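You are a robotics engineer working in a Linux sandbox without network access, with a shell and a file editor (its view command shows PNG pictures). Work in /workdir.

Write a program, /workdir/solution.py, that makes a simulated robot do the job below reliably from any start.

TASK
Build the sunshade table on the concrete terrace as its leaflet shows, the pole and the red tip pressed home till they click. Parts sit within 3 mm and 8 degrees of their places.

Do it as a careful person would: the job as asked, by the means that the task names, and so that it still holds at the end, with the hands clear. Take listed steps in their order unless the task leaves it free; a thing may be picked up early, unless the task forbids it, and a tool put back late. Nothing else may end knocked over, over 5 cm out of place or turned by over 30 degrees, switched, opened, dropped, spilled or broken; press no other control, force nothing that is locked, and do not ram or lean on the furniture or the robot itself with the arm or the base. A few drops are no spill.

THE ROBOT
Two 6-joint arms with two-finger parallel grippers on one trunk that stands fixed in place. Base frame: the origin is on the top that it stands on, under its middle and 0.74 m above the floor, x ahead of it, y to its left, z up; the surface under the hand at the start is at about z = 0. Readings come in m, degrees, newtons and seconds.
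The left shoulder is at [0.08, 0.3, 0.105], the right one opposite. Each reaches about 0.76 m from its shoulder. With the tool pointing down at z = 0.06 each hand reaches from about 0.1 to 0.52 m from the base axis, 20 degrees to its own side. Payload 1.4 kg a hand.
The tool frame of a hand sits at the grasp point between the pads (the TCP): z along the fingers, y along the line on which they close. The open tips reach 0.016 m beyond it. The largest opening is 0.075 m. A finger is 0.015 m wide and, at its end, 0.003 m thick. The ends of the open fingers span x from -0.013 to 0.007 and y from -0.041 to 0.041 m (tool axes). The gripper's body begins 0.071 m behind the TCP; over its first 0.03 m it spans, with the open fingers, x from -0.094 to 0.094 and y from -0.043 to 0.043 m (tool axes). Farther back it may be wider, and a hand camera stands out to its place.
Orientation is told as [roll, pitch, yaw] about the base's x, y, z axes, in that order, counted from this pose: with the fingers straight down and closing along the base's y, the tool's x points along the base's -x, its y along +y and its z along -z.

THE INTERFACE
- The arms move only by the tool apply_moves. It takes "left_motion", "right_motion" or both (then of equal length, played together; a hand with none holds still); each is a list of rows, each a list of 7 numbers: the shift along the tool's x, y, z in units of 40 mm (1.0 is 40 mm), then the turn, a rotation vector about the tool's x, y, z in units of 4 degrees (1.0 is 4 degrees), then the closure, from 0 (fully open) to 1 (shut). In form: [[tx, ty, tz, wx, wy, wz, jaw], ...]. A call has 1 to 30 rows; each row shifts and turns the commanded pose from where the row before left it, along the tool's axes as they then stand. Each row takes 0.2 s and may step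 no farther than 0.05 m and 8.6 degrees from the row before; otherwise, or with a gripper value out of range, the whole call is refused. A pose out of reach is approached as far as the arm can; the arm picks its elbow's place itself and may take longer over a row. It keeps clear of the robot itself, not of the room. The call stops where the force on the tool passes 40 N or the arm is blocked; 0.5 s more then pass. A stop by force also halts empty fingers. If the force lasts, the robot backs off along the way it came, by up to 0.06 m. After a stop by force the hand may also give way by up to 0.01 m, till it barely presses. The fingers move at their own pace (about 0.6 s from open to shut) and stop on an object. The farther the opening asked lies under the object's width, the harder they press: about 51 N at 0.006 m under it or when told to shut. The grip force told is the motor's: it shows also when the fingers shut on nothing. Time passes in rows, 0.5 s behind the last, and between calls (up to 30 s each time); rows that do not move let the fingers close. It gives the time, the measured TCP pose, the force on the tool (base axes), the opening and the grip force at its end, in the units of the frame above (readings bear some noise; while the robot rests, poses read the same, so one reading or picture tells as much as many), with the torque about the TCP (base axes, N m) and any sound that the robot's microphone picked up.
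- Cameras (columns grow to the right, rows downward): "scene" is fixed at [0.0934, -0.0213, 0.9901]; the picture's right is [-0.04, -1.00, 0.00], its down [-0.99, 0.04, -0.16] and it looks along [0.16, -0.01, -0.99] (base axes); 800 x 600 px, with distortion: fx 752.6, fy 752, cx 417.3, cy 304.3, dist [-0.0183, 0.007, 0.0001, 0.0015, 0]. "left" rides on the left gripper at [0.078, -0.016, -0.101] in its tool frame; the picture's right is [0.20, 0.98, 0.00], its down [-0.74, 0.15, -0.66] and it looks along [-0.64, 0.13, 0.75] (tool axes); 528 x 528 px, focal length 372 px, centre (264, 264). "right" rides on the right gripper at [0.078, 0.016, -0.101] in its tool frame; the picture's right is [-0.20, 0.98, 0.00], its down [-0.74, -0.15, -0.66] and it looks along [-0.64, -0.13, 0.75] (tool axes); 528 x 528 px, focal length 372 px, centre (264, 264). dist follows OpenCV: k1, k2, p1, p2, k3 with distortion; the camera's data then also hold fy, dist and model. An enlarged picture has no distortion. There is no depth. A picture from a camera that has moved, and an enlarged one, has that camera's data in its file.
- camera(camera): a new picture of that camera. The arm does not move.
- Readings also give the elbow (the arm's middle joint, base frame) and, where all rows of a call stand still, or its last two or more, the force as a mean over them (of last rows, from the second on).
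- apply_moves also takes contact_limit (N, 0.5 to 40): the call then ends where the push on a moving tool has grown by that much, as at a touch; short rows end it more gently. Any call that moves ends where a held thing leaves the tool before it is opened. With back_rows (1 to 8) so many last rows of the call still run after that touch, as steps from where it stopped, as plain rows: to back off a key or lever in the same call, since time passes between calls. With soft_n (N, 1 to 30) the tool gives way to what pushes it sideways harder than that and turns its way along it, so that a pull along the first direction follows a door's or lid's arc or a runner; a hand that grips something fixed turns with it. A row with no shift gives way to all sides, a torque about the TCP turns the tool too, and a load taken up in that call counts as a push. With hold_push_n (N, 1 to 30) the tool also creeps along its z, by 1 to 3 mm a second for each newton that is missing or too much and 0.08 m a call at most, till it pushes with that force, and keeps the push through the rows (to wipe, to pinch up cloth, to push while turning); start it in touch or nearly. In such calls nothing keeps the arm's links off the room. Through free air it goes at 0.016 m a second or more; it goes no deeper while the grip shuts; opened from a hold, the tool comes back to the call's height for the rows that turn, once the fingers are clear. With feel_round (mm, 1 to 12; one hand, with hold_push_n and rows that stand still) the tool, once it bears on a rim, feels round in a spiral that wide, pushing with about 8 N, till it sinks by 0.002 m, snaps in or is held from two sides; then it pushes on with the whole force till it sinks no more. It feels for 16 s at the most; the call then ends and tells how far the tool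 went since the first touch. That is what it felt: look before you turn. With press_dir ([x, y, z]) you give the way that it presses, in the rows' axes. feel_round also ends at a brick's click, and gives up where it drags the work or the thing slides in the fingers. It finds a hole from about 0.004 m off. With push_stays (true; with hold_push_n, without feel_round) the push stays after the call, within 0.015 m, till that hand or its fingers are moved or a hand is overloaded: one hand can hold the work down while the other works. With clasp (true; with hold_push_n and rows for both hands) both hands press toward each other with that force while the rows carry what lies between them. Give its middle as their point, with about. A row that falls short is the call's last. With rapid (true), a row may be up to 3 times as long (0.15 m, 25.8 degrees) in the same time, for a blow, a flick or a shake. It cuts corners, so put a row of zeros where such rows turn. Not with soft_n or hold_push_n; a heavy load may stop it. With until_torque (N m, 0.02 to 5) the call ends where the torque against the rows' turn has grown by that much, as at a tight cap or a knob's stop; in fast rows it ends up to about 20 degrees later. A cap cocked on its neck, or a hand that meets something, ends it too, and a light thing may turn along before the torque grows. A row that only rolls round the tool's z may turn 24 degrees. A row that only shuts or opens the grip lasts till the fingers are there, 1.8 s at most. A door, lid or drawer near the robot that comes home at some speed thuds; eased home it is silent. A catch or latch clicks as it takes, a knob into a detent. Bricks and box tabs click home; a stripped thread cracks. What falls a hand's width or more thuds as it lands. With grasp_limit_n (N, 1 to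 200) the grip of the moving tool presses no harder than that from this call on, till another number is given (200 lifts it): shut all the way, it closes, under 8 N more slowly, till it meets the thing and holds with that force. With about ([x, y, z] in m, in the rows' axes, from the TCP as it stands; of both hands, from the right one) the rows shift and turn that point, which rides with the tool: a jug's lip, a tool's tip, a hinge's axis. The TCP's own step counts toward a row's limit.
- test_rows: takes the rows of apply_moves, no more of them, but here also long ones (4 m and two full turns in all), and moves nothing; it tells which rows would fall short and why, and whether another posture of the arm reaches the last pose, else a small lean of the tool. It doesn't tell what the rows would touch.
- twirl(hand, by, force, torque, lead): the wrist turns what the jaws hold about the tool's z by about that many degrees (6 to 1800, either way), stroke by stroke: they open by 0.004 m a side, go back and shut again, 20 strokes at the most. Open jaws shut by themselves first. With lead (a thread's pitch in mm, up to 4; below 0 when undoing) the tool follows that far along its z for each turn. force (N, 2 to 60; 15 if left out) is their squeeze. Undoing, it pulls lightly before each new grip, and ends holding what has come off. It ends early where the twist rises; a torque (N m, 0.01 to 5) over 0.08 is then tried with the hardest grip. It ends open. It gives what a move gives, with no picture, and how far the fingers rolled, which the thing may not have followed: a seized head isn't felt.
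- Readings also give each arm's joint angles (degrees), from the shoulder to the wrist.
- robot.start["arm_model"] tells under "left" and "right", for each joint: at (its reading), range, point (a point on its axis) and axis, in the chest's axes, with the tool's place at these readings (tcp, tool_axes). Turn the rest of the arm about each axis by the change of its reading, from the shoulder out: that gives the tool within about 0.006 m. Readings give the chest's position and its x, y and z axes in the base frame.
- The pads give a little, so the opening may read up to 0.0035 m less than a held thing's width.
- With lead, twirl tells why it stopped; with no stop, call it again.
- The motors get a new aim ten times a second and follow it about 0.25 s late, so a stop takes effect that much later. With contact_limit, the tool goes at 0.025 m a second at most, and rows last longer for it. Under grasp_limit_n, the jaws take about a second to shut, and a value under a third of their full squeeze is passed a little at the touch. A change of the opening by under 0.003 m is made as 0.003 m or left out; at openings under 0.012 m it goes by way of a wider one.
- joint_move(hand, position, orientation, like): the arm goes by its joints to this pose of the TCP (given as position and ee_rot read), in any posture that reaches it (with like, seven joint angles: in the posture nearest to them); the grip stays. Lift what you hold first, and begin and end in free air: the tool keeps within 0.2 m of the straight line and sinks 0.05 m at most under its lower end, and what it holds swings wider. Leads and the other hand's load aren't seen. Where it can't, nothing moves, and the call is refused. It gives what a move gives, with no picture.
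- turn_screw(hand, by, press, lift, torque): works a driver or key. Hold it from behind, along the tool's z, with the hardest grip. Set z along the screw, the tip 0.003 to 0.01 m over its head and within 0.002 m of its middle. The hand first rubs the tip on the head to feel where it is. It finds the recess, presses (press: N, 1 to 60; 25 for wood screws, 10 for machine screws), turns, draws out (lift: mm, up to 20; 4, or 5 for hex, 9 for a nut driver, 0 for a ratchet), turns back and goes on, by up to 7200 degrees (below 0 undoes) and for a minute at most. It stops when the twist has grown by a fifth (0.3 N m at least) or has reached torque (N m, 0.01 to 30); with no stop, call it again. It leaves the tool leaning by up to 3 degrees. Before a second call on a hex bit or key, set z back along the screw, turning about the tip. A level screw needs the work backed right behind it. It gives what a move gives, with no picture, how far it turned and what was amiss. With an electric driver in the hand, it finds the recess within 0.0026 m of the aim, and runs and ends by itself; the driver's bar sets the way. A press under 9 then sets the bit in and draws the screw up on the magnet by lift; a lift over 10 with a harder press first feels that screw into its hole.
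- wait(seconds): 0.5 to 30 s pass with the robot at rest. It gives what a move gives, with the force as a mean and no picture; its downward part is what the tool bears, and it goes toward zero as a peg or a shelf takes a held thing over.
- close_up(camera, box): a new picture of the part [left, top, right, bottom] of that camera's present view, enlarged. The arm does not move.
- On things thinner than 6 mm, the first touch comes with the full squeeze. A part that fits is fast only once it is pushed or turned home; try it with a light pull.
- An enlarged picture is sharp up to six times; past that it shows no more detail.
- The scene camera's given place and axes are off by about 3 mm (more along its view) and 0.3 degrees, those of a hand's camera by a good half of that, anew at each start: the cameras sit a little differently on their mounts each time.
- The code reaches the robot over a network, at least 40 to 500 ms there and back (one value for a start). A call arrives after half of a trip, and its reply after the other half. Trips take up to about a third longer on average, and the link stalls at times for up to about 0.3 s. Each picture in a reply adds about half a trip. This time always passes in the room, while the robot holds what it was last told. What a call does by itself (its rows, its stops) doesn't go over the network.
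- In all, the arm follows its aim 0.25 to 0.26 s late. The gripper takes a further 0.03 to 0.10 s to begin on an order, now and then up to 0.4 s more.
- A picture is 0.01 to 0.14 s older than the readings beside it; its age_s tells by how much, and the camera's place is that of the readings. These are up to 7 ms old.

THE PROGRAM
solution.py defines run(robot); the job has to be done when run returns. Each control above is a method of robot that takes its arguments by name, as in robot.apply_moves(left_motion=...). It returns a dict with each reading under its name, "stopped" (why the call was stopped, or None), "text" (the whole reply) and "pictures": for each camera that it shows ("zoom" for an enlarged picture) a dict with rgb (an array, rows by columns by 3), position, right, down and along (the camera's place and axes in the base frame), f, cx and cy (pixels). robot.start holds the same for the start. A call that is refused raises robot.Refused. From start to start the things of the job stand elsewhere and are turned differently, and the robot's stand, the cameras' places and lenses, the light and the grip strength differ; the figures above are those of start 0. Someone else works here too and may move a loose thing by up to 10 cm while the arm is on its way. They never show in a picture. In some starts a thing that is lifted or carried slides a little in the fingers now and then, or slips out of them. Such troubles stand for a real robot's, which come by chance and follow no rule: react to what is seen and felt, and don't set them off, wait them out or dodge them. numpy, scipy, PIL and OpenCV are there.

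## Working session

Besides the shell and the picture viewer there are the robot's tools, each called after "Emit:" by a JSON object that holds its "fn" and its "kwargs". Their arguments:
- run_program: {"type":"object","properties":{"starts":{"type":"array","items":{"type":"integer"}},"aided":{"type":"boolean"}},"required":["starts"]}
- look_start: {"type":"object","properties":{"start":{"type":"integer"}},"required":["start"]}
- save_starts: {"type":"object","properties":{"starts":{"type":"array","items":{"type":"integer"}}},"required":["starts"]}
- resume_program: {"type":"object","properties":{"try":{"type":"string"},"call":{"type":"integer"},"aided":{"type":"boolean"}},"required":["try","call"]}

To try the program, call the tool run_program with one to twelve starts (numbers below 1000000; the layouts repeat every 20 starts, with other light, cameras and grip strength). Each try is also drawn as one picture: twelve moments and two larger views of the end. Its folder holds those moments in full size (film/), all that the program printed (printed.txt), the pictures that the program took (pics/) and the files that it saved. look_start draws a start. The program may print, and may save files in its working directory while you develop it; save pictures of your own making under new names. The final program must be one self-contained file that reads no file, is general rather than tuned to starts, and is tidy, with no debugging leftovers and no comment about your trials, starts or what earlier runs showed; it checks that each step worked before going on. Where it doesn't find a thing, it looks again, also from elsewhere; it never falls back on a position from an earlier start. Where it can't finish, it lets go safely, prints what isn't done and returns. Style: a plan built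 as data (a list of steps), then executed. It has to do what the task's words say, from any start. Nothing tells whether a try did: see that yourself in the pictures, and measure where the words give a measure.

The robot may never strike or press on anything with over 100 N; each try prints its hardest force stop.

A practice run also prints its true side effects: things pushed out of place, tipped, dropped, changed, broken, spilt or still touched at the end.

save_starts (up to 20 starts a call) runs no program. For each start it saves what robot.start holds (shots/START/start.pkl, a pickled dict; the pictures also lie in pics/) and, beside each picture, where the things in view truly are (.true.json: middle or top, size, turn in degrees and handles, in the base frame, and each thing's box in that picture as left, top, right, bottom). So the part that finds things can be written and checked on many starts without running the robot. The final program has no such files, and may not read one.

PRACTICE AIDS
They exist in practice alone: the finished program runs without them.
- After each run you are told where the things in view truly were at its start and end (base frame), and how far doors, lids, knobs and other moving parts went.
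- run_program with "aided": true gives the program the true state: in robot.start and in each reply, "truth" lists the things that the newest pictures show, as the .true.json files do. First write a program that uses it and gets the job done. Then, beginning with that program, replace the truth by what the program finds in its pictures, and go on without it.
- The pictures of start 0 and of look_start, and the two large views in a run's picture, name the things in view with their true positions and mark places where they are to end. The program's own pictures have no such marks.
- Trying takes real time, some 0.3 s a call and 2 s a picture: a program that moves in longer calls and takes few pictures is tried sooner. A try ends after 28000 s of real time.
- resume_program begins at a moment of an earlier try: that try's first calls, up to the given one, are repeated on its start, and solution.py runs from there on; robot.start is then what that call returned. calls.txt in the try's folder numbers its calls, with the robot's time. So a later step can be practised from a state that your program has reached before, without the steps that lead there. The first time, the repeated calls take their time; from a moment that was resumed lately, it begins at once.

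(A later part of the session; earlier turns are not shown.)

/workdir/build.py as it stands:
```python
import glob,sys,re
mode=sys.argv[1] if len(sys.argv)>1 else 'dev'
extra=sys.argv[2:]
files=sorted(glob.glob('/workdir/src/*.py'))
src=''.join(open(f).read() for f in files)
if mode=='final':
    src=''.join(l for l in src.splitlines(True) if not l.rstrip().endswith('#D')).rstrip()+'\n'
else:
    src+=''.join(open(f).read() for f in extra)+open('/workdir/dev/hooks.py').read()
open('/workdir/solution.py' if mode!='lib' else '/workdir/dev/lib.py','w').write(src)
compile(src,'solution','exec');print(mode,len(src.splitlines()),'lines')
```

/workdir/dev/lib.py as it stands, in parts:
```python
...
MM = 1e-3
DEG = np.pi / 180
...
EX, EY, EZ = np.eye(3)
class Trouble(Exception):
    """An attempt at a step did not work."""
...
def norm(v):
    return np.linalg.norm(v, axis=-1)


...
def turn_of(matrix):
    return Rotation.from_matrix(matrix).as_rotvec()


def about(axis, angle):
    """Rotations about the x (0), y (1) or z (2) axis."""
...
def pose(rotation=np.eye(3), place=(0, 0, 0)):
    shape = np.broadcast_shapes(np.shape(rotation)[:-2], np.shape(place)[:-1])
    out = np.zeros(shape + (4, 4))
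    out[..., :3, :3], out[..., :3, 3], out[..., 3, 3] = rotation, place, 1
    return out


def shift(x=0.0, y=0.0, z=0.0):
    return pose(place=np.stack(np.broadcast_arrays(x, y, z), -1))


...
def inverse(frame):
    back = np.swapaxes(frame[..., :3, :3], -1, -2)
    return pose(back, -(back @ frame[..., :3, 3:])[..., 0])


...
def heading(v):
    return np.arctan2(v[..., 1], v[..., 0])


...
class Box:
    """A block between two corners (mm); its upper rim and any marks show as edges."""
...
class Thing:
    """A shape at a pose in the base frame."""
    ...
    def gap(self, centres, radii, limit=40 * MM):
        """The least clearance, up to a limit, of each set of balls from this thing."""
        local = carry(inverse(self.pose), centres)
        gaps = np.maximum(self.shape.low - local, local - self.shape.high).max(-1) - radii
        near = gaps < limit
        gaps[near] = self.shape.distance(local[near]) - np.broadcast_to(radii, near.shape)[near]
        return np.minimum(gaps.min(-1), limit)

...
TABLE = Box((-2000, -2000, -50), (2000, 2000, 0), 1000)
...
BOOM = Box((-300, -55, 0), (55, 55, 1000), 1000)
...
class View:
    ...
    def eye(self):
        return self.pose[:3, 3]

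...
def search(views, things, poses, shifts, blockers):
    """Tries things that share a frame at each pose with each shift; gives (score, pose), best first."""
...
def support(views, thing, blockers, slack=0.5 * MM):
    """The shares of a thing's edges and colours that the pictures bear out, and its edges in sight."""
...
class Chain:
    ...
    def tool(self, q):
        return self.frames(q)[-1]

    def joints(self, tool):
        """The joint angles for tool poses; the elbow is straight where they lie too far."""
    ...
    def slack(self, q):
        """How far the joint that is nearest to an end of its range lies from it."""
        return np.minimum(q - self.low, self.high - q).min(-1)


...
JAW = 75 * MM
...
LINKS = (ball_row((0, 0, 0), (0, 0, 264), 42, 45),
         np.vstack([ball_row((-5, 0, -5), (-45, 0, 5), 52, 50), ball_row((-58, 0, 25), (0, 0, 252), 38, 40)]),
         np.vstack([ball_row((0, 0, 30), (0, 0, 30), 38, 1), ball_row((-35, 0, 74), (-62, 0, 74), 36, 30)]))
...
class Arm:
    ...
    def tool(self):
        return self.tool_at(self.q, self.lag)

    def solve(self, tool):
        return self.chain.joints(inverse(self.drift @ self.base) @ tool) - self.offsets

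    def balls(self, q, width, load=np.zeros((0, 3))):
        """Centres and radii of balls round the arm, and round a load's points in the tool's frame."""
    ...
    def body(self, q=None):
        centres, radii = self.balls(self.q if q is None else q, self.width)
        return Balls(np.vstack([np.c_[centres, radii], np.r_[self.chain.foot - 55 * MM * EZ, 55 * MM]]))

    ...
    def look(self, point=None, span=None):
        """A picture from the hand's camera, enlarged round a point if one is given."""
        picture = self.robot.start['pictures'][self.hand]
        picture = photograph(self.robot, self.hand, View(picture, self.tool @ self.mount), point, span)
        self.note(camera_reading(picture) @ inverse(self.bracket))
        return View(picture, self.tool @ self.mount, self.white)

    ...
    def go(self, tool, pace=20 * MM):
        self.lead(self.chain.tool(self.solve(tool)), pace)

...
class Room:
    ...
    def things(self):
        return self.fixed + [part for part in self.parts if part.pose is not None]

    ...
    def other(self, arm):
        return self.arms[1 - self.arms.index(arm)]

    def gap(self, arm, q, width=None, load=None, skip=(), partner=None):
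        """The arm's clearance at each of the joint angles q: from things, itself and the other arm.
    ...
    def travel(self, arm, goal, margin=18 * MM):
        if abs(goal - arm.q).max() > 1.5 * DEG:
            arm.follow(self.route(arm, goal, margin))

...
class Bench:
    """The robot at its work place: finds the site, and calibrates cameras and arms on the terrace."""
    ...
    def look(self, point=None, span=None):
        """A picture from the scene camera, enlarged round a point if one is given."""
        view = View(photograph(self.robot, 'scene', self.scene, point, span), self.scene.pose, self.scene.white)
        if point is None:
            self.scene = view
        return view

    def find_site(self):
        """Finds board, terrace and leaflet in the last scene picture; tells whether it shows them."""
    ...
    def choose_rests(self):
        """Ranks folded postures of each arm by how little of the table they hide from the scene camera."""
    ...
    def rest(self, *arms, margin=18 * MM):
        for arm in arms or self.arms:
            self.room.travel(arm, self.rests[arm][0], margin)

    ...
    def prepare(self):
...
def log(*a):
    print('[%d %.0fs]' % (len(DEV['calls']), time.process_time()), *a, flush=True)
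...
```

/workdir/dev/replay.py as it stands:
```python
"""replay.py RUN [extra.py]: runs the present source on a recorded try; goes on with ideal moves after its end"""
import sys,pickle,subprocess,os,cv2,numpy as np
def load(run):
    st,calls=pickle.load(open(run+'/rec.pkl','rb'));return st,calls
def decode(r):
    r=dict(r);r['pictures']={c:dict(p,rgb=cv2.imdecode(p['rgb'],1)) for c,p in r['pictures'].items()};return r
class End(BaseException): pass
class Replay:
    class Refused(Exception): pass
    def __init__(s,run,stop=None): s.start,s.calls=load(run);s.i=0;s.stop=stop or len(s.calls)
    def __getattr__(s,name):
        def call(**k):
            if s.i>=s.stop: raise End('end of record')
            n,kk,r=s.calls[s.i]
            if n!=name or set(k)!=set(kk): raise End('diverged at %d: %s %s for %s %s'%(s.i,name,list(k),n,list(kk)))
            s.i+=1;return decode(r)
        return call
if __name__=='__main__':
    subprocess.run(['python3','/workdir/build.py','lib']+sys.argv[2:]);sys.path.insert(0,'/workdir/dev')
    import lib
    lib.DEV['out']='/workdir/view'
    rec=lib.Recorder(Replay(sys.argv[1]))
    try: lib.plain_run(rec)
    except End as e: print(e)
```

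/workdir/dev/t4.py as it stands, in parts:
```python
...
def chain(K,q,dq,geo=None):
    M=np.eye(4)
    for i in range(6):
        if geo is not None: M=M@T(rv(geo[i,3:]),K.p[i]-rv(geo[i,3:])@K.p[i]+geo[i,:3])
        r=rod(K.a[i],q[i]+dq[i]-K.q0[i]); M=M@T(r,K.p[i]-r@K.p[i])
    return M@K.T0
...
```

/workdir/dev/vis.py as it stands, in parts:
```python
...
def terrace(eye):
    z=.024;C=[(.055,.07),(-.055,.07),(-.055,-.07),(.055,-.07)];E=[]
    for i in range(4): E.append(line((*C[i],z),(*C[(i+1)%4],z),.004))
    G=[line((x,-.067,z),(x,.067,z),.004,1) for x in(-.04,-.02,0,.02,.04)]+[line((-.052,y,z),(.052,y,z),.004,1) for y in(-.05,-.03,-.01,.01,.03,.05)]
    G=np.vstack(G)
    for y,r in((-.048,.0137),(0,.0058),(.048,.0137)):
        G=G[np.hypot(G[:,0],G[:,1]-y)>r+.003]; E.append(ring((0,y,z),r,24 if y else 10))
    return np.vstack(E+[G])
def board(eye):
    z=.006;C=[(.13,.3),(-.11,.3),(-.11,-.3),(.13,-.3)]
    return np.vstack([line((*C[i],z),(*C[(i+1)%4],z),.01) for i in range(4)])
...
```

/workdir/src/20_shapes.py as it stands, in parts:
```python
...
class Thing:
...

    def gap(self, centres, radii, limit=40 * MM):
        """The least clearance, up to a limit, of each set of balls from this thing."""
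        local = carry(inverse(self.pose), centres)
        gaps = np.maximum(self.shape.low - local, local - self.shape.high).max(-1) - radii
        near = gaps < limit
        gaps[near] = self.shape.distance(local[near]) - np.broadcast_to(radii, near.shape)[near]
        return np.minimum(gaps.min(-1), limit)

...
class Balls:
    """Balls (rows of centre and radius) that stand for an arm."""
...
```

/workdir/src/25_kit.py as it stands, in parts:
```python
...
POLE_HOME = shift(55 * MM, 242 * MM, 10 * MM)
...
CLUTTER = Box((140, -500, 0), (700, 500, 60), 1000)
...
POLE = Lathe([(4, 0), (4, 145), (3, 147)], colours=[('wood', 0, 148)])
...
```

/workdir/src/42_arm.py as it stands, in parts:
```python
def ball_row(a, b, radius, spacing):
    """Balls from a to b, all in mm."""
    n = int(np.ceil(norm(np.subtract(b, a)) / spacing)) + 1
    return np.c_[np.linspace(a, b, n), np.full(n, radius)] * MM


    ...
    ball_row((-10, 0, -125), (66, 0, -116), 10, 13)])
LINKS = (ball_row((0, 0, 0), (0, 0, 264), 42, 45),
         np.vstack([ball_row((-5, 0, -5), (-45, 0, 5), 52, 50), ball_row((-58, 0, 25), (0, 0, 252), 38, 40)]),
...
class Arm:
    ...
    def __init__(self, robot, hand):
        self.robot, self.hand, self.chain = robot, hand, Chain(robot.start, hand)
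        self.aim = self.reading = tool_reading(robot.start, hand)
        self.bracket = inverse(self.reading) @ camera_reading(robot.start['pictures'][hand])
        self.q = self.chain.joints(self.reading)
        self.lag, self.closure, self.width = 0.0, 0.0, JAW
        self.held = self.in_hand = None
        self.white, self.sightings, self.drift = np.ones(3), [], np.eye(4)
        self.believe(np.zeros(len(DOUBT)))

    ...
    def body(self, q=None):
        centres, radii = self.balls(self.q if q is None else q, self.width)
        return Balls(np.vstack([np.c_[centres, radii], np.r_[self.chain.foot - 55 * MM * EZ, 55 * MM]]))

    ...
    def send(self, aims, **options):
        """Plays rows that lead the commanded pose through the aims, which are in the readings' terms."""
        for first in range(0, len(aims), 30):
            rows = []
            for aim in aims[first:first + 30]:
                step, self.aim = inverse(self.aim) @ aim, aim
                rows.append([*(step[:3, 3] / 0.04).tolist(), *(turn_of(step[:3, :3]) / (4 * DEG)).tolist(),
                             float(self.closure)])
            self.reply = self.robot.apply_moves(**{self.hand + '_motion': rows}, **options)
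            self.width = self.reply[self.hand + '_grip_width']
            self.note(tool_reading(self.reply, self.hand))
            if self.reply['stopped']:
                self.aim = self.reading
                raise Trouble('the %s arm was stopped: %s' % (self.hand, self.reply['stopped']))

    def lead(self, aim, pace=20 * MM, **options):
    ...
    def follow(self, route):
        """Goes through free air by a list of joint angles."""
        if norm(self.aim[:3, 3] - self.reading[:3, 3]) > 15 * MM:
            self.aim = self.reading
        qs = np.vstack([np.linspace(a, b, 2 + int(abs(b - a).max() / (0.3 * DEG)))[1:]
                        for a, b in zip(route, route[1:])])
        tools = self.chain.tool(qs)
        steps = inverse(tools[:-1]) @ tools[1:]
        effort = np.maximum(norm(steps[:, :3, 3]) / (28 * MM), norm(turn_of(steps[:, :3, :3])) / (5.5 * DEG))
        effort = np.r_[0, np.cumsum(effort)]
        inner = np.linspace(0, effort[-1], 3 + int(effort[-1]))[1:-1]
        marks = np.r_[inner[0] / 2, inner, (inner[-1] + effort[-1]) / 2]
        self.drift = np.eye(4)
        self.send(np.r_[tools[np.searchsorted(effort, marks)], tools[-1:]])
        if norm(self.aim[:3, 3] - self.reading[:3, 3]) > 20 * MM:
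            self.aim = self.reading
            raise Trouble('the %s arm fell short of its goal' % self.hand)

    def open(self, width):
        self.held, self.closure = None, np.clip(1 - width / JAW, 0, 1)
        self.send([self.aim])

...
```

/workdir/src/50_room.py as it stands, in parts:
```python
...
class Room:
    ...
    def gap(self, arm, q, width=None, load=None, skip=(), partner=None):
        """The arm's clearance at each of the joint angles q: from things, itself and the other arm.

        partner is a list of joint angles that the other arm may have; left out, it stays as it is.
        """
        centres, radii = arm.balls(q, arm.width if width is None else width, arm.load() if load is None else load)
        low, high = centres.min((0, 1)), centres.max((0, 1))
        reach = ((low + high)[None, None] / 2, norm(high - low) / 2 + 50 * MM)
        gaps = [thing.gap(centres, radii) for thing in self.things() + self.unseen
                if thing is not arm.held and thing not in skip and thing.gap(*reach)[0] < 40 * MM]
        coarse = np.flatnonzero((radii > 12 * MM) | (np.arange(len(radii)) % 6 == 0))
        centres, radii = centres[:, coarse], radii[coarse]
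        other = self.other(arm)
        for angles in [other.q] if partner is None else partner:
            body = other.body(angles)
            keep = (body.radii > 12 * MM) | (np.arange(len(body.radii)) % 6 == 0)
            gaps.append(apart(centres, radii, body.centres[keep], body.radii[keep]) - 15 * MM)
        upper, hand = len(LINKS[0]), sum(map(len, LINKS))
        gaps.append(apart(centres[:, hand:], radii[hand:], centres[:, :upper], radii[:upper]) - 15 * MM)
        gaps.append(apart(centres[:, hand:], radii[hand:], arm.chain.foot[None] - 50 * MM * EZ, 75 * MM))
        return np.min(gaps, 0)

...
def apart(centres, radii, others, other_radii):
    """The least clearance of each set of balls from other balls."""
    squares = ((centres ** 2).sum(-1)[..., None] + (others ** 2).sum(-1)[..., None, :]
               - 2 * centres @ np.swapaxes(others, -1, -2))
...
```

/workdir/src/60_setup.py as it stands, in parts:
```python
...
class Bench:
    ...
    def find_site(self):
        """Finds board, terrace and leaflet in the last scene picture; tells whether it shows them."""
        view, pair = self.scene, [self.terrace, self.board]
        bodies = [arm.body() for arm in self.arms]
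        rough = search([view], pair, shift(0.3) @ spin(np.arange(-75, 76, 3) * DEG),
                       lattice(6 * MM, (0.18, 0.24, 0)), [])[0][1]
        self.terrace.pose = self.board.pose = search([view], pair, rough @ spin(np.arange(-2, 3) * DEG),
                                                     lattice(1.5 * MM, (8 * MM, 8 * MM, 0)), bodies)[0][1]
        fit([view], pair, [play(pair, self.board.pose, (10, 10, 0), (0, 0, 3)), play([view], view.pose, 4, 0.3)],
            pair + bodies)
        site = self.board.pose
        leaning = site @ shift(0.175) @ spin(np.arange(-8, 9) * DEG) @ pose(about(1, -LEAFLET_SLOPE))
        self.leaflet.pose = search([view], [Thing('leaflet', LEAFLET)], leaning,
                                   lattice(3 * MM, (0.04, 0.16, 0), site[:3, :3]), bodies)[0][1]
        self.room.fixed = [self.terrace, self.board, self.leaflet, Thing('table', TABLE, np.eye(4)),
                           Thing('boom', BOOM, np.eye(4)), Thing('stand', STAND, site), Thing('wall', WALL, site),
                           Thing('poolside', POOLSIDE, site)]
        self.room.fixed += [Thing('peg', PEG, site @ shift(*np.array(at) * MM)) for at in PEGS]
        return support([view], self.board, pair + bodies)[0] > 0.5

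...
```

```bash
cd /workdir; cat > dev/t13.py <<'E'
import sys;sys.path.insert(0,'dev')
from replay import *
from lib import *
import lib
b=Bench(Replay('runs/011_start0'))
try: b.prepare()
except BaseException as e: print(e)
a=b.arms[0];print(a.q/DEG,b.rests[a][:3]/DEG)
q=np.linspace(a.q,b.rests[a][0],12);c,r=a.balls(q,a.width)
print(b.room.gap(a,q)/MM)
for t in b.room.things(): print(t.name,t.gap(c,r)/MM)
E
python3 dev/t13.py
```

```text
no free way for the left arm
[-0.6 13.3 60.6 92.4  0.3 -0.7] [[ 40. -35. 100.  85.   0.   0.]
 [ 50. -35. 100.  85.   0.   0.]
 [ 30. -35. 100.  85.   0.   0.]]
[19.1 25.2 33.2 33.4 33.6 33.9 34.3 34.7 35.1 35.7 36.3 33.6]
terrace [40. 40. 40. 40. 40. 40. 40. 40. 40. 40. 40. 40.]
board [40. 40. 40. 40. 40. 40. 40. 40. 40. 40. 40. 40.]
leaflet [40. 40. 40. 40. 40. 40. 40. 40. 40. 40. 40. 40.]
table [40. 40. 40. 40. 40. 40. 40. 40. 40. 40. 40. 40.]
boom [40. 40. 40. 40. 40. 40. 40. 40. 40. 40. 40. 40.]
stand [40. 40. 40. 40. 40. 40. 40. 40. 40. 40. 40. 40.]
wall [40. 40. 40. 40. 40. 40. 40. 40. 40. 40. 40. 40.]
poolside [40. 40. 40. 40. 40. 40. 40. 40. 40. 40. 40. 40.]
peg [40. 40. 40. 40. 40. 40. 40. 40. 40. 40. 40. 40.]
peg [40. 40. 40. 40. 40. 40. 40. 40. 40. 40. 40. 40.]
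peg [40. 40. 40. 40. 40. 40. 40. 40. 40. 40. 40. 40.]
clutter [33.1 33.2 33.2 33.4 33.6 33.9 34.3 34.7 35.1 35.7 36.3 36.9]
pole [19.1 25.2 40.  40.  40.  40.  40.  40.  40.  40.  40.  40. ]
```

```bash
cd /workdir; python3 - <<'E'
def sub(f,a,b,n=1):
    s=open(f).read(); assert a in s,(f,a); open(f,'w').write(s.replace(a,b))
sub('src/42_arm.py',"LINKS = (ball_row((0, 0, 0), (0, 0, 264), 42, 45),","LINKS = (ball_row((0, 0, 70), (0, 0, 264), 40, 45),")
sub('src/42_arm.py',"        return Balls(np.vstack([np.c_[centres, radii], np.r_[self.chain.foot - 55 * MM * EZ, 55 * MM]]))","        return Balls(np.vstack([np.c_[centres, radii], self.column]))")
sub('src/42_arm.py',"        self.lag, self.closure,","        self.column = ball_row((0, 0, -60), (0, 0, 5), 58, 70) + np.r_[self.chain.foot, 0]\n        self.lag, self.closure,")
sub('src/20_shapes.py',"limit=40 * MM","limit=60 * MM")
sub('src/50_room.py',"thing.gap(*reach)[0] < 40 * MM","thing.gap(*reach)[0] < 10 * MM")
sub('src/50_room.py',"norm(high - low) / 2 + 50 * MM","norm(high - low) / 2 + 80 * MM")
sub('src/50_room.py',"""        gaps.append(apart(centres[:, hand:], radii[hand:], centres[:, :upper], radii[:upper]) - 15 * MM)
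        gaps.append(apart(centres[:, hand:], radii[hand:], arm.chain.foot[None] - 50 * MM * EZ, 75 * MM))
""","""        for near in (centres[:, :upper], radii[:upper]), (arm.column[:, :3], arm.column[:, 3]):
            gaps.append(3 * (apart(centres[:, hand:], radii[hand:], *near) - 10 * MM))
""")
E
cat > dev/ed.py <<'E'
def sub(f,a,b):
    f='/workdir/src/'+f if '/' not in f else f
    s=open(f).read(); assert s.count(a)>=1,(f,a); open(f,'w').write(s.replace(a,b))
E
python3 dev/replay.py runs/011_start0 dev/exp3.py;python3 build.py dev dev/exp3.py
```

```text
lib 1039 lines
end of record
dev 1039 lines
```

Emit:
{"fn": "run_program", "kwargs": {"starts": [0], "aided": true}}

```text
start 0: the program ran to its end; ended at 192 s after 65 calls; force stops 0; side effects: none; picture: runs/012_start0/film.png
truly, at the start (base frame, m): toy stool middle [0.247, -0.026, 0.025], turned -84.0 degrees; toy stool middle [0.327, -0.31, 0.013], turned -153.0 degrees; short paper sleeve middle [0.241, 0.05, 0.021], turned 106.0 degrees; round table top middle [0.38, 0.17, 0.015], turned -90.0 degrees; long paper sleeve middle [0.256, 0.115, 0.031], turned 121.0 degrees; large canopy middle [0.38, -0.147, 0.027], turned -90.0 degrees; small canopy middle [0.241, -0.289, 0.018], turned 42.0 degrees; bamboo pole middle [0.385, 0.262, 0.084], turned 90.0 degrees; sunshade tip middle [0.241, 0.262, 0.013], turned 106.0 degrees; tower staircase middle [0.275, -0.5, 0.035], turned -90.0 degrees; water chute middle [0.438, -0.567, 0.048], turned -90.0 degrees; wooden parts holder middle [0.41, -0.575, 0.044], turned -90.0 degrees; beaded lane line middle [0.375, -0.575, 0.023], turned -90.0 degrees; sunshade work board middle [0.34, 0.02, 0.012], turned -90.0 degrees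; concrete terrace middle [0.33, 0.02, 0.015], turned -90.0 degrees; sunshade table leaflet middle [0.586, 0.017, 0.133], turned -92.0 degrees
truly, at the end (base frame, m): toy stool middle [0.247, -0.026, 0.025], turned -84.0 degrees; toy stool middle [0.327, -0.31, 0.013], turned -153.0 degrees; short paper sleeve middle [0.241, 0.05, 0.021], turned 106.0 degrees; round table top middle [0.38, 0.17, 0.015], turned -90.0 degrees; long paper sleeve middle [0.256, 0.115, 0.031], turned 121.0 degrees; large canopy middle [0.38, -0.147, 0.027], turned -90.0 degrees; small canopy middle [0.241, -0.289, 0.018], turned 42.0 degrees; bamboo pole middle [0.385, 0.262, 0.084], turned 90.0 degrees; sunshade tip middle [0.241, 0.262, 0.013], turned 106.0 degrees; concrete terrace middle [0.33, 0.02, 0.015], turned -90.0 degrees; sunshade work board middle [0.34, 0.02, 0.012], turned -90.0 degrees; tower staircase middle [0.275, -0.5, 0.035], turned -90.0 degrees; slide tower middle [0.275, -0.58, 0.041], turned -90.0 degrees; beaded lane line middle [0.375, -0.575, 0.023], turned -90.0 degrees; striped lifebuoy middle [0.225, -0.645, 0.007], turned -90.0 degrees; wooden parts holder middle [0.41, -0.575, 0.044], turned -90.0 degrees
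8.9  25.5  94.2] edges 0.84 490 pred [-0.4 -1.2 -0.3] [-0.1  0.  -0.1]
[27 16s] cal left [-64.   28.6  60.8  94.  -15.6  92.4] edges 0.91 448 pred [-1.7  1.3  0.6] [ 0.3 -0.4 -0.2]
[27 17s] errors [ 6.   1.4 -3.5] [ 0.2 -0.3  0.3  0.2  0.   0.   2.   2.1  2. ] [0.5 1.2 2.7] [ 0.2 -0.1 -0.1] -0.2618964822827561 [1. 1. 1.]
[31 18s] cal right [57.7 -7.2 88.6 73.6  7.7 -6. ] edges 0.89 488 pred [  7.2 -31.2  -9.3] [-4.6  1.8  1.2]
[33 19s] cal right [ 17.4  18.2  77.9  82.5 -37.5  55.6] edges 0.92 469 pred [0.3 5.4 1.1] [-0.4  1.4  0.4]
[35 19s] cal right [ 16.5 -50.1 126.5  63.5 -33.   69.6] edges 0.85 490 pred [-2.6 -1.4 -4.8] [-1.1  0.4 -0.4]
[38 20s] cal right [  30.9  -19.6  111.    61.8  -23.1 -108.3] edges 0.91 484 pred [ 7.  -4.2 -0.4] [-0.8 -0.6 -0.1]
[41 21s] cal right [ 58.3   8.8  86.3  72.   24.6 106.9] edges 0.94 459 pred [ 3.5 -0.7  0.4] [ 0.4 -0.3 -0. ]
[44 22s] cal right [  42.8   25.7   58.3   94.5  -15.8 -101.2] edges 0.94 461 pred [ 0.5 -2.1 -2.1] [ 0.3  0.  -0. ]
[46 22s] cal right [ 17.4  18.2  77.5  83.  -44.  -37.6] edges 0.92 490 pred [-1.1 -1.1 -0.4] [ 0.2 -0.1 -0.2]
[48 23s] cal right [ 54.3 -24.8 123.8  41.4   5.2 -56.9] edges 0.90 490 pred [0.8 1.1 1.1] [-0.2 -0.3  0.1]
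[50 24s] cal right [52.3 31.8 48.7 94.1 11.6 32.1] edges 0.94 490 pred [ 1.5 -0.5 -0.3] [ 0.2  0.  -0.1]
[50 24s] errors [-24.8  -4.2   0.5] [-1.  -0.7 -0.9 -0.1  0.6  0.6 -6.3 -1.7  1.1] [-2.  -1.3  5.7] [0.1 0.1 0.1] 0.261279127919601 [0.9 0.9 0.8]
Traceback (most recent call last):
  File "solution.py", line 1037, in run
    try: plain_run(rec)
         ~~~~~~~~~^^^^^
  File "solution.py", line 998, in run
    b.room.travel(arm,q[i])
    ~~~~~~~~~~~~~^^^^^^^^^^
  File "solution.py", line 831, in travel
    arm.follow(self.route(arm, goal, margin))
    ~~~~~~~~~~^^^^^^^^^^^^^^^^^^^^^^^^^^^^^^^
  File "solution.py", line 725, in follow
    raise Trouble('the %s arm fell short of its goal' % self.hand)
<run_path>.Trouble: the left arm fell short of its goal
Traceback (most recent call last):
  File "solution.py", line 1037, in run
    try: plain_run(rec)
         ~~~~~~~~~^^^^^
  File "solution.py", line 998, in run
    b.room.travel(arm,q[i])
    ~~~~~~~~~~~~~^^^^^^^^^^
  File "solution.py", line 831, in travel
    arm.follow(self.route(arm, goal, margin))
    ~~~~~~~~~~^^^^^^^^^^^^^^^^^^^^^^^^^^^^^^^
  File "solution.py", line 725, in follow
    raise Trouble('the %s arm fell short of its goal' % self.hand)
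<run_path>.Trouble: the left arm fell short of its goal
```

```bash
cd /workdir; head -12 runs/012_start0/printed.txt; python3 - <<'E'
import sys;sys.path.insert(0,'dev')
from replay import *
st,calls=load('runs/012_start0')
for n,k,r in calls[-3:]:
    print(n,{a:(len(b) if isinstance(b,list) else b) for a,b in k.items()});print(r['text'][:900])
for n,k,r in calls:
    if n=='close_up': print({a:b for a,b in r['pictures']['zoom'].items() if a!='rgb'},k,decode(r)['pictures']['zoom']['rgb'].shape);break
E
```

```text
[8 10s] cal left [-45.7   9.8  64.7  92.4   0.9  -9. ] edges 0.83 490 pred [10.8 -5.   5.7] [-0.5 -2.4  1.9]
[10 11s] cal left [-10.4 -39.6 128.1  54.   35.4 -80.1] edges 0.84 485 pred [ 0.5  0.7 -1.4] [0.3 0.9 0.3]
[13 12s] cal left [-95.3 -50.1 128.7  67.4 -45.7  42.1] edges 0.75 488 pred [ 0.7  1.2 -1.5] [ 0.3  0.1 -0.2]
[15 13s] cal left [-51.2 -29.5 107.2  68.1  -5.  102.7] edges 0.82 487 pred [ 2.9 -2.6  1.6] [-0.4 -0.2 -0.1]
[18 13s] cal left [-70.1 -44.3 115.   68.4 -21.4 -59.3] edges 0.75 490 pred [0.5 1.5 1.4] [ 0.  -0.1  0.3]
[20 14s] cal left [ -5.3 -13.9 100.5  79.5  40.1   4.5] edges 0.78 490 pred [-1.4  0.7  0.3] [ 0.1  0.2 -0. ]
[22 15s] cal left [ -44.4   -4.1   76.8   86.1    0.1 -107.9] edges 0.84 489 pred [-1.3  0.1 -0.6] [-0.  -0.  -0.1]
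[25 16s] cal left [-20.   -4.   80.3  88.9  25.5  94.2] edges 0.84 490 pred [-0.4 -1.2 -0.3] [-0.1  0.  -0.1]
[27 16s] cal left [-64.   28.6  60.8  94.  -15.6  92.4] edges 0.91 448 pred [-1.7  1.3  0.6] [ 0.3 -0.4 -0.2]
[27 17s] errors [ 6.   1.4 -3.5] [ 0.2 -0.3  0.3  0.2  0.   0.   2.   2.1  2. ] [0.5 1.2 2.7] [ 0.2 -0.1 -0.1] -0.2618964822827561 [1. 1. 1.]
[31 18s] cal right [57.7 -7.2 88.6 73.6  7.7 -6. ] edges 0.89 488 pred [  7.2 -31.2  -9.3] [-4.6  1.8  1.2]
[33 19s] cal right [ 17.4  18.2  77.9  82.5 -37.5  55.6] edges 0.92 469 pred [0.3 5.4 1.1] [-0.4  1.4  0.4]
close_up {'camera': 'right', 'box': 4}
5.56 times; it has an f, cx and cy of its own
apply_moves {'right_motion': 11}
t: 187.3
left_position: [0.2149, 0.389, 0.1971]
left_ee_rot: [0.3, -29.7, 29.7]
left_wrist_force: [1.0, -0.7, 0.9]
left_ft_torque: [-0.02, 0.01, 0.0]
left_grip_width: 0.0751
left_grasp_force: 0.1
left_joint angles: [-29.5, -34.9, 0.0, 113.8, 71.4, 90.4, 0.2]
left_elbow: [-0.054, 0.2351, 0.3221]
right_position: [0.2144, -0.3886, 0.1997]
right_ee_rot: [0.2, -29.7, -29.7]
right_wrist_force: [0.5, 0.0, -0.1]
right_ft_torque: [-0.04, 0.01, -0.02]
right_grip_width: 0.0751
right_grasp_force: 0.0
right_joint angles: [-30.0, -34.8, 0.0, 113.1, 72.0, 89.7, -0.2]
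right_elbow: [-0.0529, -0.235, 0.322]
right joints allow a turn about the tool's z of: [130.0, -130.0]
chest position: [-0.0001, 0.0, 0.1051]
chest axes: [[1.0, 0.0, 0.0], [0.0, 1.0, 0.0], [0.0, 0.0, 1.0]]
apply_moves {'left_motion': 18}
t: 191.5
left_position: [0.1947, 0.131, 0.0972]
left_ee_rot: [-0.5, -60.7, -27.8]
left_wrist_force: [0.3, -0.3, 0.4]
left_ft_torque: [0.01, 0.02, 0.0]
left_grip_width: 0.0751
left_grasp_force: 0.0
left_joint angles: [76.5, -54.8, 0.0, 156.9, 28.0, 130.5, 28.9]
left_elbow: [0.014, 0.49, 0.257]
left hand out of reach, approached as far as the arm can: row 15 (row 15: the arm would meet the robot's body; short by 0.004 m and 1.0 degrees)
right_position: [0.2142, -0.3888, 0.1996]
right_ee_rot: [0.2, -29.7, -29.8]
right_wrist_force: [0.1, 0.5, -0.2]
right_ft_torque: [0.0, 0.03, 0.01]
right_grip_width: 0.0751
right_grasp_force: 0.0
right_joint angles: [-30.1, -34.8, 0.0, 113.1, 72.0, 89.7, -0.2]
right_elbow: [-0.0531, -0.234, 0.3222]
left joints allow a turn about the tool's z of: [0.0, -90.0]
chest position: [-0.0001, 0.0, 0.1051]
chest axes: [[1.0, 0.0, 0.0], [0.0, 1.0, 0.0], [0.0, 0.0, 1.0]
{'position': array([ 0.206 , -0.2563,  0.0426]), 'right': array([-0.8307,  0.2417,  0.5016]), 'down': array([ 0.4119, -0.3393,  0.8457]), 'along': array([0.3746, 0.9091, 0.1822]), 'f': 2043.1, 'cx': 220.0, 'cy': 1053.2, 'age_s': 0.12} {'camera': 'right', 'box': [224, 73, 320, 168]} (528, 528, 3)
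```

```bash
cd /workdir; cat > dev/exp4.py <<'E'
def run(robot):
    b=Bench(robot)
    for arm in b.arms: arm.go(shift(z=65 * MM) @ arm.tool @ pose(about(1, -15 * DEG)))
    b.look();b.find_site();b.room.unseen=[Thing('clutter', CLUTTER, np.eye(4)), Thing('pole', POLE, b.board.pose @ POLE_HOME)];b.choose_rests();b.rest(margin=.04)
    rng=np.random.default_rng(0);out=[];L,R=b.arms
    def probe(a,goal):
        qs=np.linspace(a.chain.joints(a.aim),goal,31);T=a.chain.tool(qs);S=inverse(T[:-1])@T[1:]
        rows=np.c_[S[:,:3,3]/.04,turn_of(S[:,:3,:3])/4/DEG,np.zeros(30)].tolist()
        try: t=robot.test_rows(**{a.hand+'_motion':rows})['text']
        except robot.Refused as e: t='REF '+str(e)
        out.append((a.hand,qs[1:],b.room.other(a).q,t))
    def sample(a,c,s):
        while 1:
            p=np.array(c)+rng.uniform(-1,1,3)*s
            Rm=about(2,heading(p-a.chain.foot)+rng.uniform(-50,50)*DEG)@about(1,rng.uniform(90,200)*DEG)@about(0,rng.uniform(-45,45)*DEG)@about(2,rng.uniform(-110,110)*DEG)
            q=a.solve(pose(Rm,p))
            if a.chain.slack(q)>3*DEG: return q
    for i in range(260): probe(L,sample(L,(.14,.16,.11),np.array([.1,.22,.1])))
    q=R.solve(pose(about(2,50*DEG)@about(1,155*DEG),b.terrace.middle+[0,0,.17]));b.room.travel(R,q,.04)
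    for i in range(160): probe(L,sample(L,R.tool[:3,3]+[-.03,0,.03],np.array([.1,.1,.1])))
    pickle.dump((robot.start,out),open('g.pkl','wb'))
E
python3 build.py dev dev/exp4.py
```

```text
dev 1039 lines
```

Emit:
{"fn": "run_program", "kwargs": {"starts": [1]}}

```text
start 1: the program ran to its end; ended at 95 s after 426 calls; force stops 0; side effects: none; picture: runs/013_start1/film.png
truly, at the start (base frame, m): toy stool middle [0.234, 0.091, 0.025], turned 58.0 degrees; toy stool middle [0.19, -0.069, 0.013], turned 83.0 degrees; short paper sleeve middle [0.249, 0.015, 0.021], turned 46.0 degrees; round table top middle [0.38, 0.12, 0.015], turned -90.0 degrees; long paper sleeve middle [0.255, 0.137, 0.031], turned -4.0 degrees; large canopy middle [0.38, -0.197, 0.027], turned -90.0 degrees; small canopy middle [0.378, -0.329, 0.02], turned -156.0 degrees; bamboo pole middle [0.385, 0.212, 0.084], turned 90.0 degrees; sunshade tip middle [0.241, 0.229, 0.013], turned -140.0 degrees; sunshade table leaflet middle [0.601, -0.122, 0.133], turned -93.0 degrees; concrete terrace middle [0.33, -0.03, 0.015], turned -90.0 degrees; tower staircase middle [0.275, -0.55, 0.035], turned -90.0 degrees; sunshade work board middle [0.34, -0.03, 0.012], turned -90.0 degrees; water chute middle [0.438, -0.617, 0.048], turned -90.0 degrees; wooden parts holder middle [0.41, -0.625, 0.044], turned -90.0 degrees; beaded lane line middle [0.375, -0.625, 0.023], turned -90.0 degrees
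truly, at the end (base frame, m): toy stool middle [0.234, 0.091, 0.025], turned 58.0 degrees; toy stool middle [0.19, -0.069, 0.013], turned 83.0 degrees; short paper sleeve middle [0.249, 0.015, 0.021], turned 46.0 degrees; round table top middle [0.38, 0.12, 0.015], turned -90.0 degrees; long paper sleeve middle [0.255, 0.137, 0.031], turned -4.0 degrees; large canopy middle [0.38, -0.197, 0.027], turned -90.0 degrees; small canopy middle [0.378, -0.329, 0.02], turned -156.0 degrees; bamboo pole middle [0.385, 0.212, 0.084], turned 90.0 degrees; sunshade tip middle [0.241, 0.229, 0.013], turned -140.0 degrees; concrete terrace middle [0.33, -0.03, 0.015], turned -90.0 degrees; sunshade work board middle [0.34, -0.03, 0.012], turned -90.0 degrees; sunshade table leaflet middle [0.601, -0.122, 0.133], turned -93.0 degrees
```

```bash
cd /workdir; cat > dev/t14.py <<'E'
import sys,re,collections;sys.path.insert(0,'dev')
from replay import *
from lib import *
st,out=pickle.load(open('runs/013_start1/g.pkl','rb'))
class Rb: start=st
b=Bench(Rb);L,R=b.arms
print(collections.Counter(re.sub(r'[\d.]+','#',t)[:130] for _,_,_,t in out).most_common(8))
up,hd=len(LINKS[0]),sum(map(len,LINKS));rows=[]
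def feats(q,oq):
    c,r=L.balls(q,JAW);o=R.body(oq)
    return np.c_[apart(c[:,hd:],r[hd:],c[:,:up],r[:up]),apart(c[:,hd:],r[hd:],L.column[:,:3],L.column[:,3]),Thing('b',BOOM,np.eye(4)).gap(c,r,1),apart(c,r,o.centres,o.radii),Thing('t',TABLE,np.eye(4)).gap(c,r,1)]/MM
good=[]
for h,qs,oq,t in out:
    m=re.search(r'row (\d+)',t);F=feats(qs,oq)
    if m:
        i=int(m.group(1))-1;why=re.sub(r'[\d.]+','#',t[t.find('(')+1:])[:45];rows.append((why,F[i],qs[i]/DEG));good.append(F[:i])
    else: good.append(F)
print(np.vstack(good).min(0))
for why in {r[0] for r in rows}:
    A=[r for r in rows if r[0]==why];print(why,len(A))
    A.sort(key=lambda r:-r[1][:4].min())
    for r in A[:14]: print('  ',r[1],r[2])
E
python3 dev/t14.py
```

```text
[('every row is in reach', 246), ("left hand would fall short: row # (row #: the arm would meet the robot's body; short by # m and # degrees; no clear posture reache", 12), ('left hand would fall short: row #, #, #, #, # (row #: the arm would meet the other arm; short by # m and # degrees; no clear postu', 12), ("left hand would fall short: row #, # (row #: the arm would meet the robot's body; short by # m and # degrees; no clear posture rea", 11), ('left hand would fall short: row #, #, #, # (row #: the arm would meet the other arm; short by # m and # degrees; no clear posture ', 11), ("left hand would fall short: row #, #, # (row #: the arm would meet the robot's body; short by # m and # degrees; no clear posture ", 10), ('left hand would fall short: row # (row #: the arm would meet the other arm; short by # m and # degrees; no clear posture reaches t', 9), ('left hand would fall short: row #, #, #, #, #, #, # (row #: the arm would meet the other arm; short by # m and # degrees; no clear', 9)]
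[-10.   -5.5 -86.  -32.2 -54.9]
row #: the arm would meet the other arm; shor 86
   [239.8 296.6 138.6   6.2 134.9] [-45.1  -2.5  85.7  23.7 -40.4  -5.8]
   [117.7 273.7 143.9   4.8 127. ] [-38.2  27.7  50.   93.7 -30.7  38.1]
   [173.4 249.7 138.2   4.4 134.1] [-45.2   9.1  55.7  86.4 -41.6 -30.9]
   [185.3 228.8 158.8   2.9 134. ] [-37.9   9.6  73.3  65.   -7.1 -15.2]
   [150.2 250.2 142.7   2.2 129.2] [-39.5  23.4  55.1  95.3 -13.8 -35.2]
   [217.9 229.4 131.6   1.7 134. ] [-47.4  -9.7  86.8  44.7 -44.4 -11.5]
   [157.2 213.5 155.7   1.7 133.3] [-38.2  12.8  69.5  71.1 -14.3   6.2]
   [171.2 182.1 104.3  -1.7 107.2] [-43.7  -0.3  89.8  80.2 -13.  -70.3]
   [186.9 211.  100.5  -2.2 133.8] [-56.8 -10.6  79.9  60.   12.3  29.2]
   [198.5 216.4 151.9  -2.7  87.3] [-40.5  -3.5 119.5   5.5 -34.  -81.1]
   [219.2 251.9 150.9  -3.7 135. ] [-40.8   1.9 114.5 -11.7 -34.1  74.4]
   [225.1 376.2 168.5  -4.4 133.6] [-30.3  11.4  63.2  48.8  26.1 -67.8]
   [199.8 315.4 137.   -6.4 132.5] [-45.8  15.5  44.5  79.  -32.9 -33.9]
   [162.3 182.2 138.   -7.2 129.2] [-45.5  -2.3 101.5  42.9 -42.1  46.7]
row #: the arm would meet the robot's body; s 88
   [ 66.6  29.9  57.4 328.3  41.5] [-53.6 -20.2 124.8  78.9  10.  -57.2]
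   [ 72.6  45.6  29.4 312.4  -3.4] [-79.  -47.1 145.9  50.1 -14.5 -72.7]
   [ 53.   26.2 153.3 396.1  49.1] [ 76.2 -12.6 119.5  86.7   6.6 -37. ]
   [ 93.   25.2  38.4 268.5   7.6] [-65.4 -28.1 139.7  32.6   2.7   1.3]
   [ 69.7  16.6  25.6 254.9  -6.3] [-76.6  -6.6 131.6  47.6 -50.9  -7.7]
   [ 46.9  15.6  58.1 296.9  45.1] [ 39.8 -58.3 137.5  69.5  17.4 -35.1]
   [ 35.2  11.6  89.5 323.8  41.7] [ 57.  -31.9 132.   78.   30.3 -25.1]
   [ 43.5   5.7 150.1 390.2  15.4] [-41.    2.6 128.1  89.8 -28.2  70.2]
   [ 74.9   5.4  17.  283.6  30.9] [-80.1 -29.3 139.7  42.6 -53.3  -8.3]
   [ 43.8   5.1 191.1 434.8  21.8] [ 48.3  -4.6 127.7  84.2  16.8 -47.8]
   [ 25.1   7.5   5.  263.2  45.4] [-105.4  -21.6  123.7   92.   -33.   -46.7]
   [  7.2   5.   79.8 305.7  32. ] [-62.8 -14.3 120.4  77.1 -20.6 -10.8]
   [  4.    6.3 142.  413.1  63.9] [ -8.2 -19.3 118.6  94.7  37.9  51.9]
   [  3.4   3.7  33.  318.4  32.6] [-66.4 -27.3 128.   77.5  11.  -10.5]
```

```bash
cd /workdir; python3 - <<'E'
import sys;sys.path.insert(0,'dev')
from ed import sub
sub('50_room.py',"""        for near in (centres[:, :upper], radii[:upper]), (arm.column[:, :3], arm.column[:, 3]):
            gaps.append(3 * (apart(centres[:, hand:], radii[hand:], *near) - 10 * MM))
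""","""        for near in (centres[:, :upper], radii[:upper]), (arm.column[:, :3], arm.column[:, 3] + 15 * MM):
            gaps.append(3 * (apart(centres[:, hand:], radii[hand:], *near) - 15 * MM))
""")
sub('25_kit.py',"BOOM =","FOOT_PLATE = Box((-45, -125, 0), (45, 125, 22), 1000)\nBOOM =")
sub('60_setup.py',"        return support([view], self.board","        self.room.fixed += [Thing('foot plate', FOOT_PLATE, pose(place=arm.chain.foot * [1, 0.9, 0]))\n                            for arm in self.arms]\n        return support([view], self.board")
sub('42_arm.py',"""            if self.reply['stopped']:
                self.aim = self.reading
                raise Trouble('the %s arm was stopped: %s' % (self.hand, self.reply['stopped']))
""","""            if self.reply['stopped'] or 'out of reach' in self.reply['text']:
                self.aim = self.reading
                log(self.reply['text'])  #D
                raise Trouble('the %s arm was stopped: %s' % (self.hand, self.reply['stopped'] or 'out of reach'))
""")
sub('42_arm.py',"""        if norm(self.aim[:3, 3] - self.reading[:3, 3]) > 20 * MM:
            self.aim = self.reading
            raise Trouble('the %s arm fell short of its goal' % self.hand)
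""","")
E
python3 build.py dev dev/exp3.py
```

```text
dev 1040 lines
```

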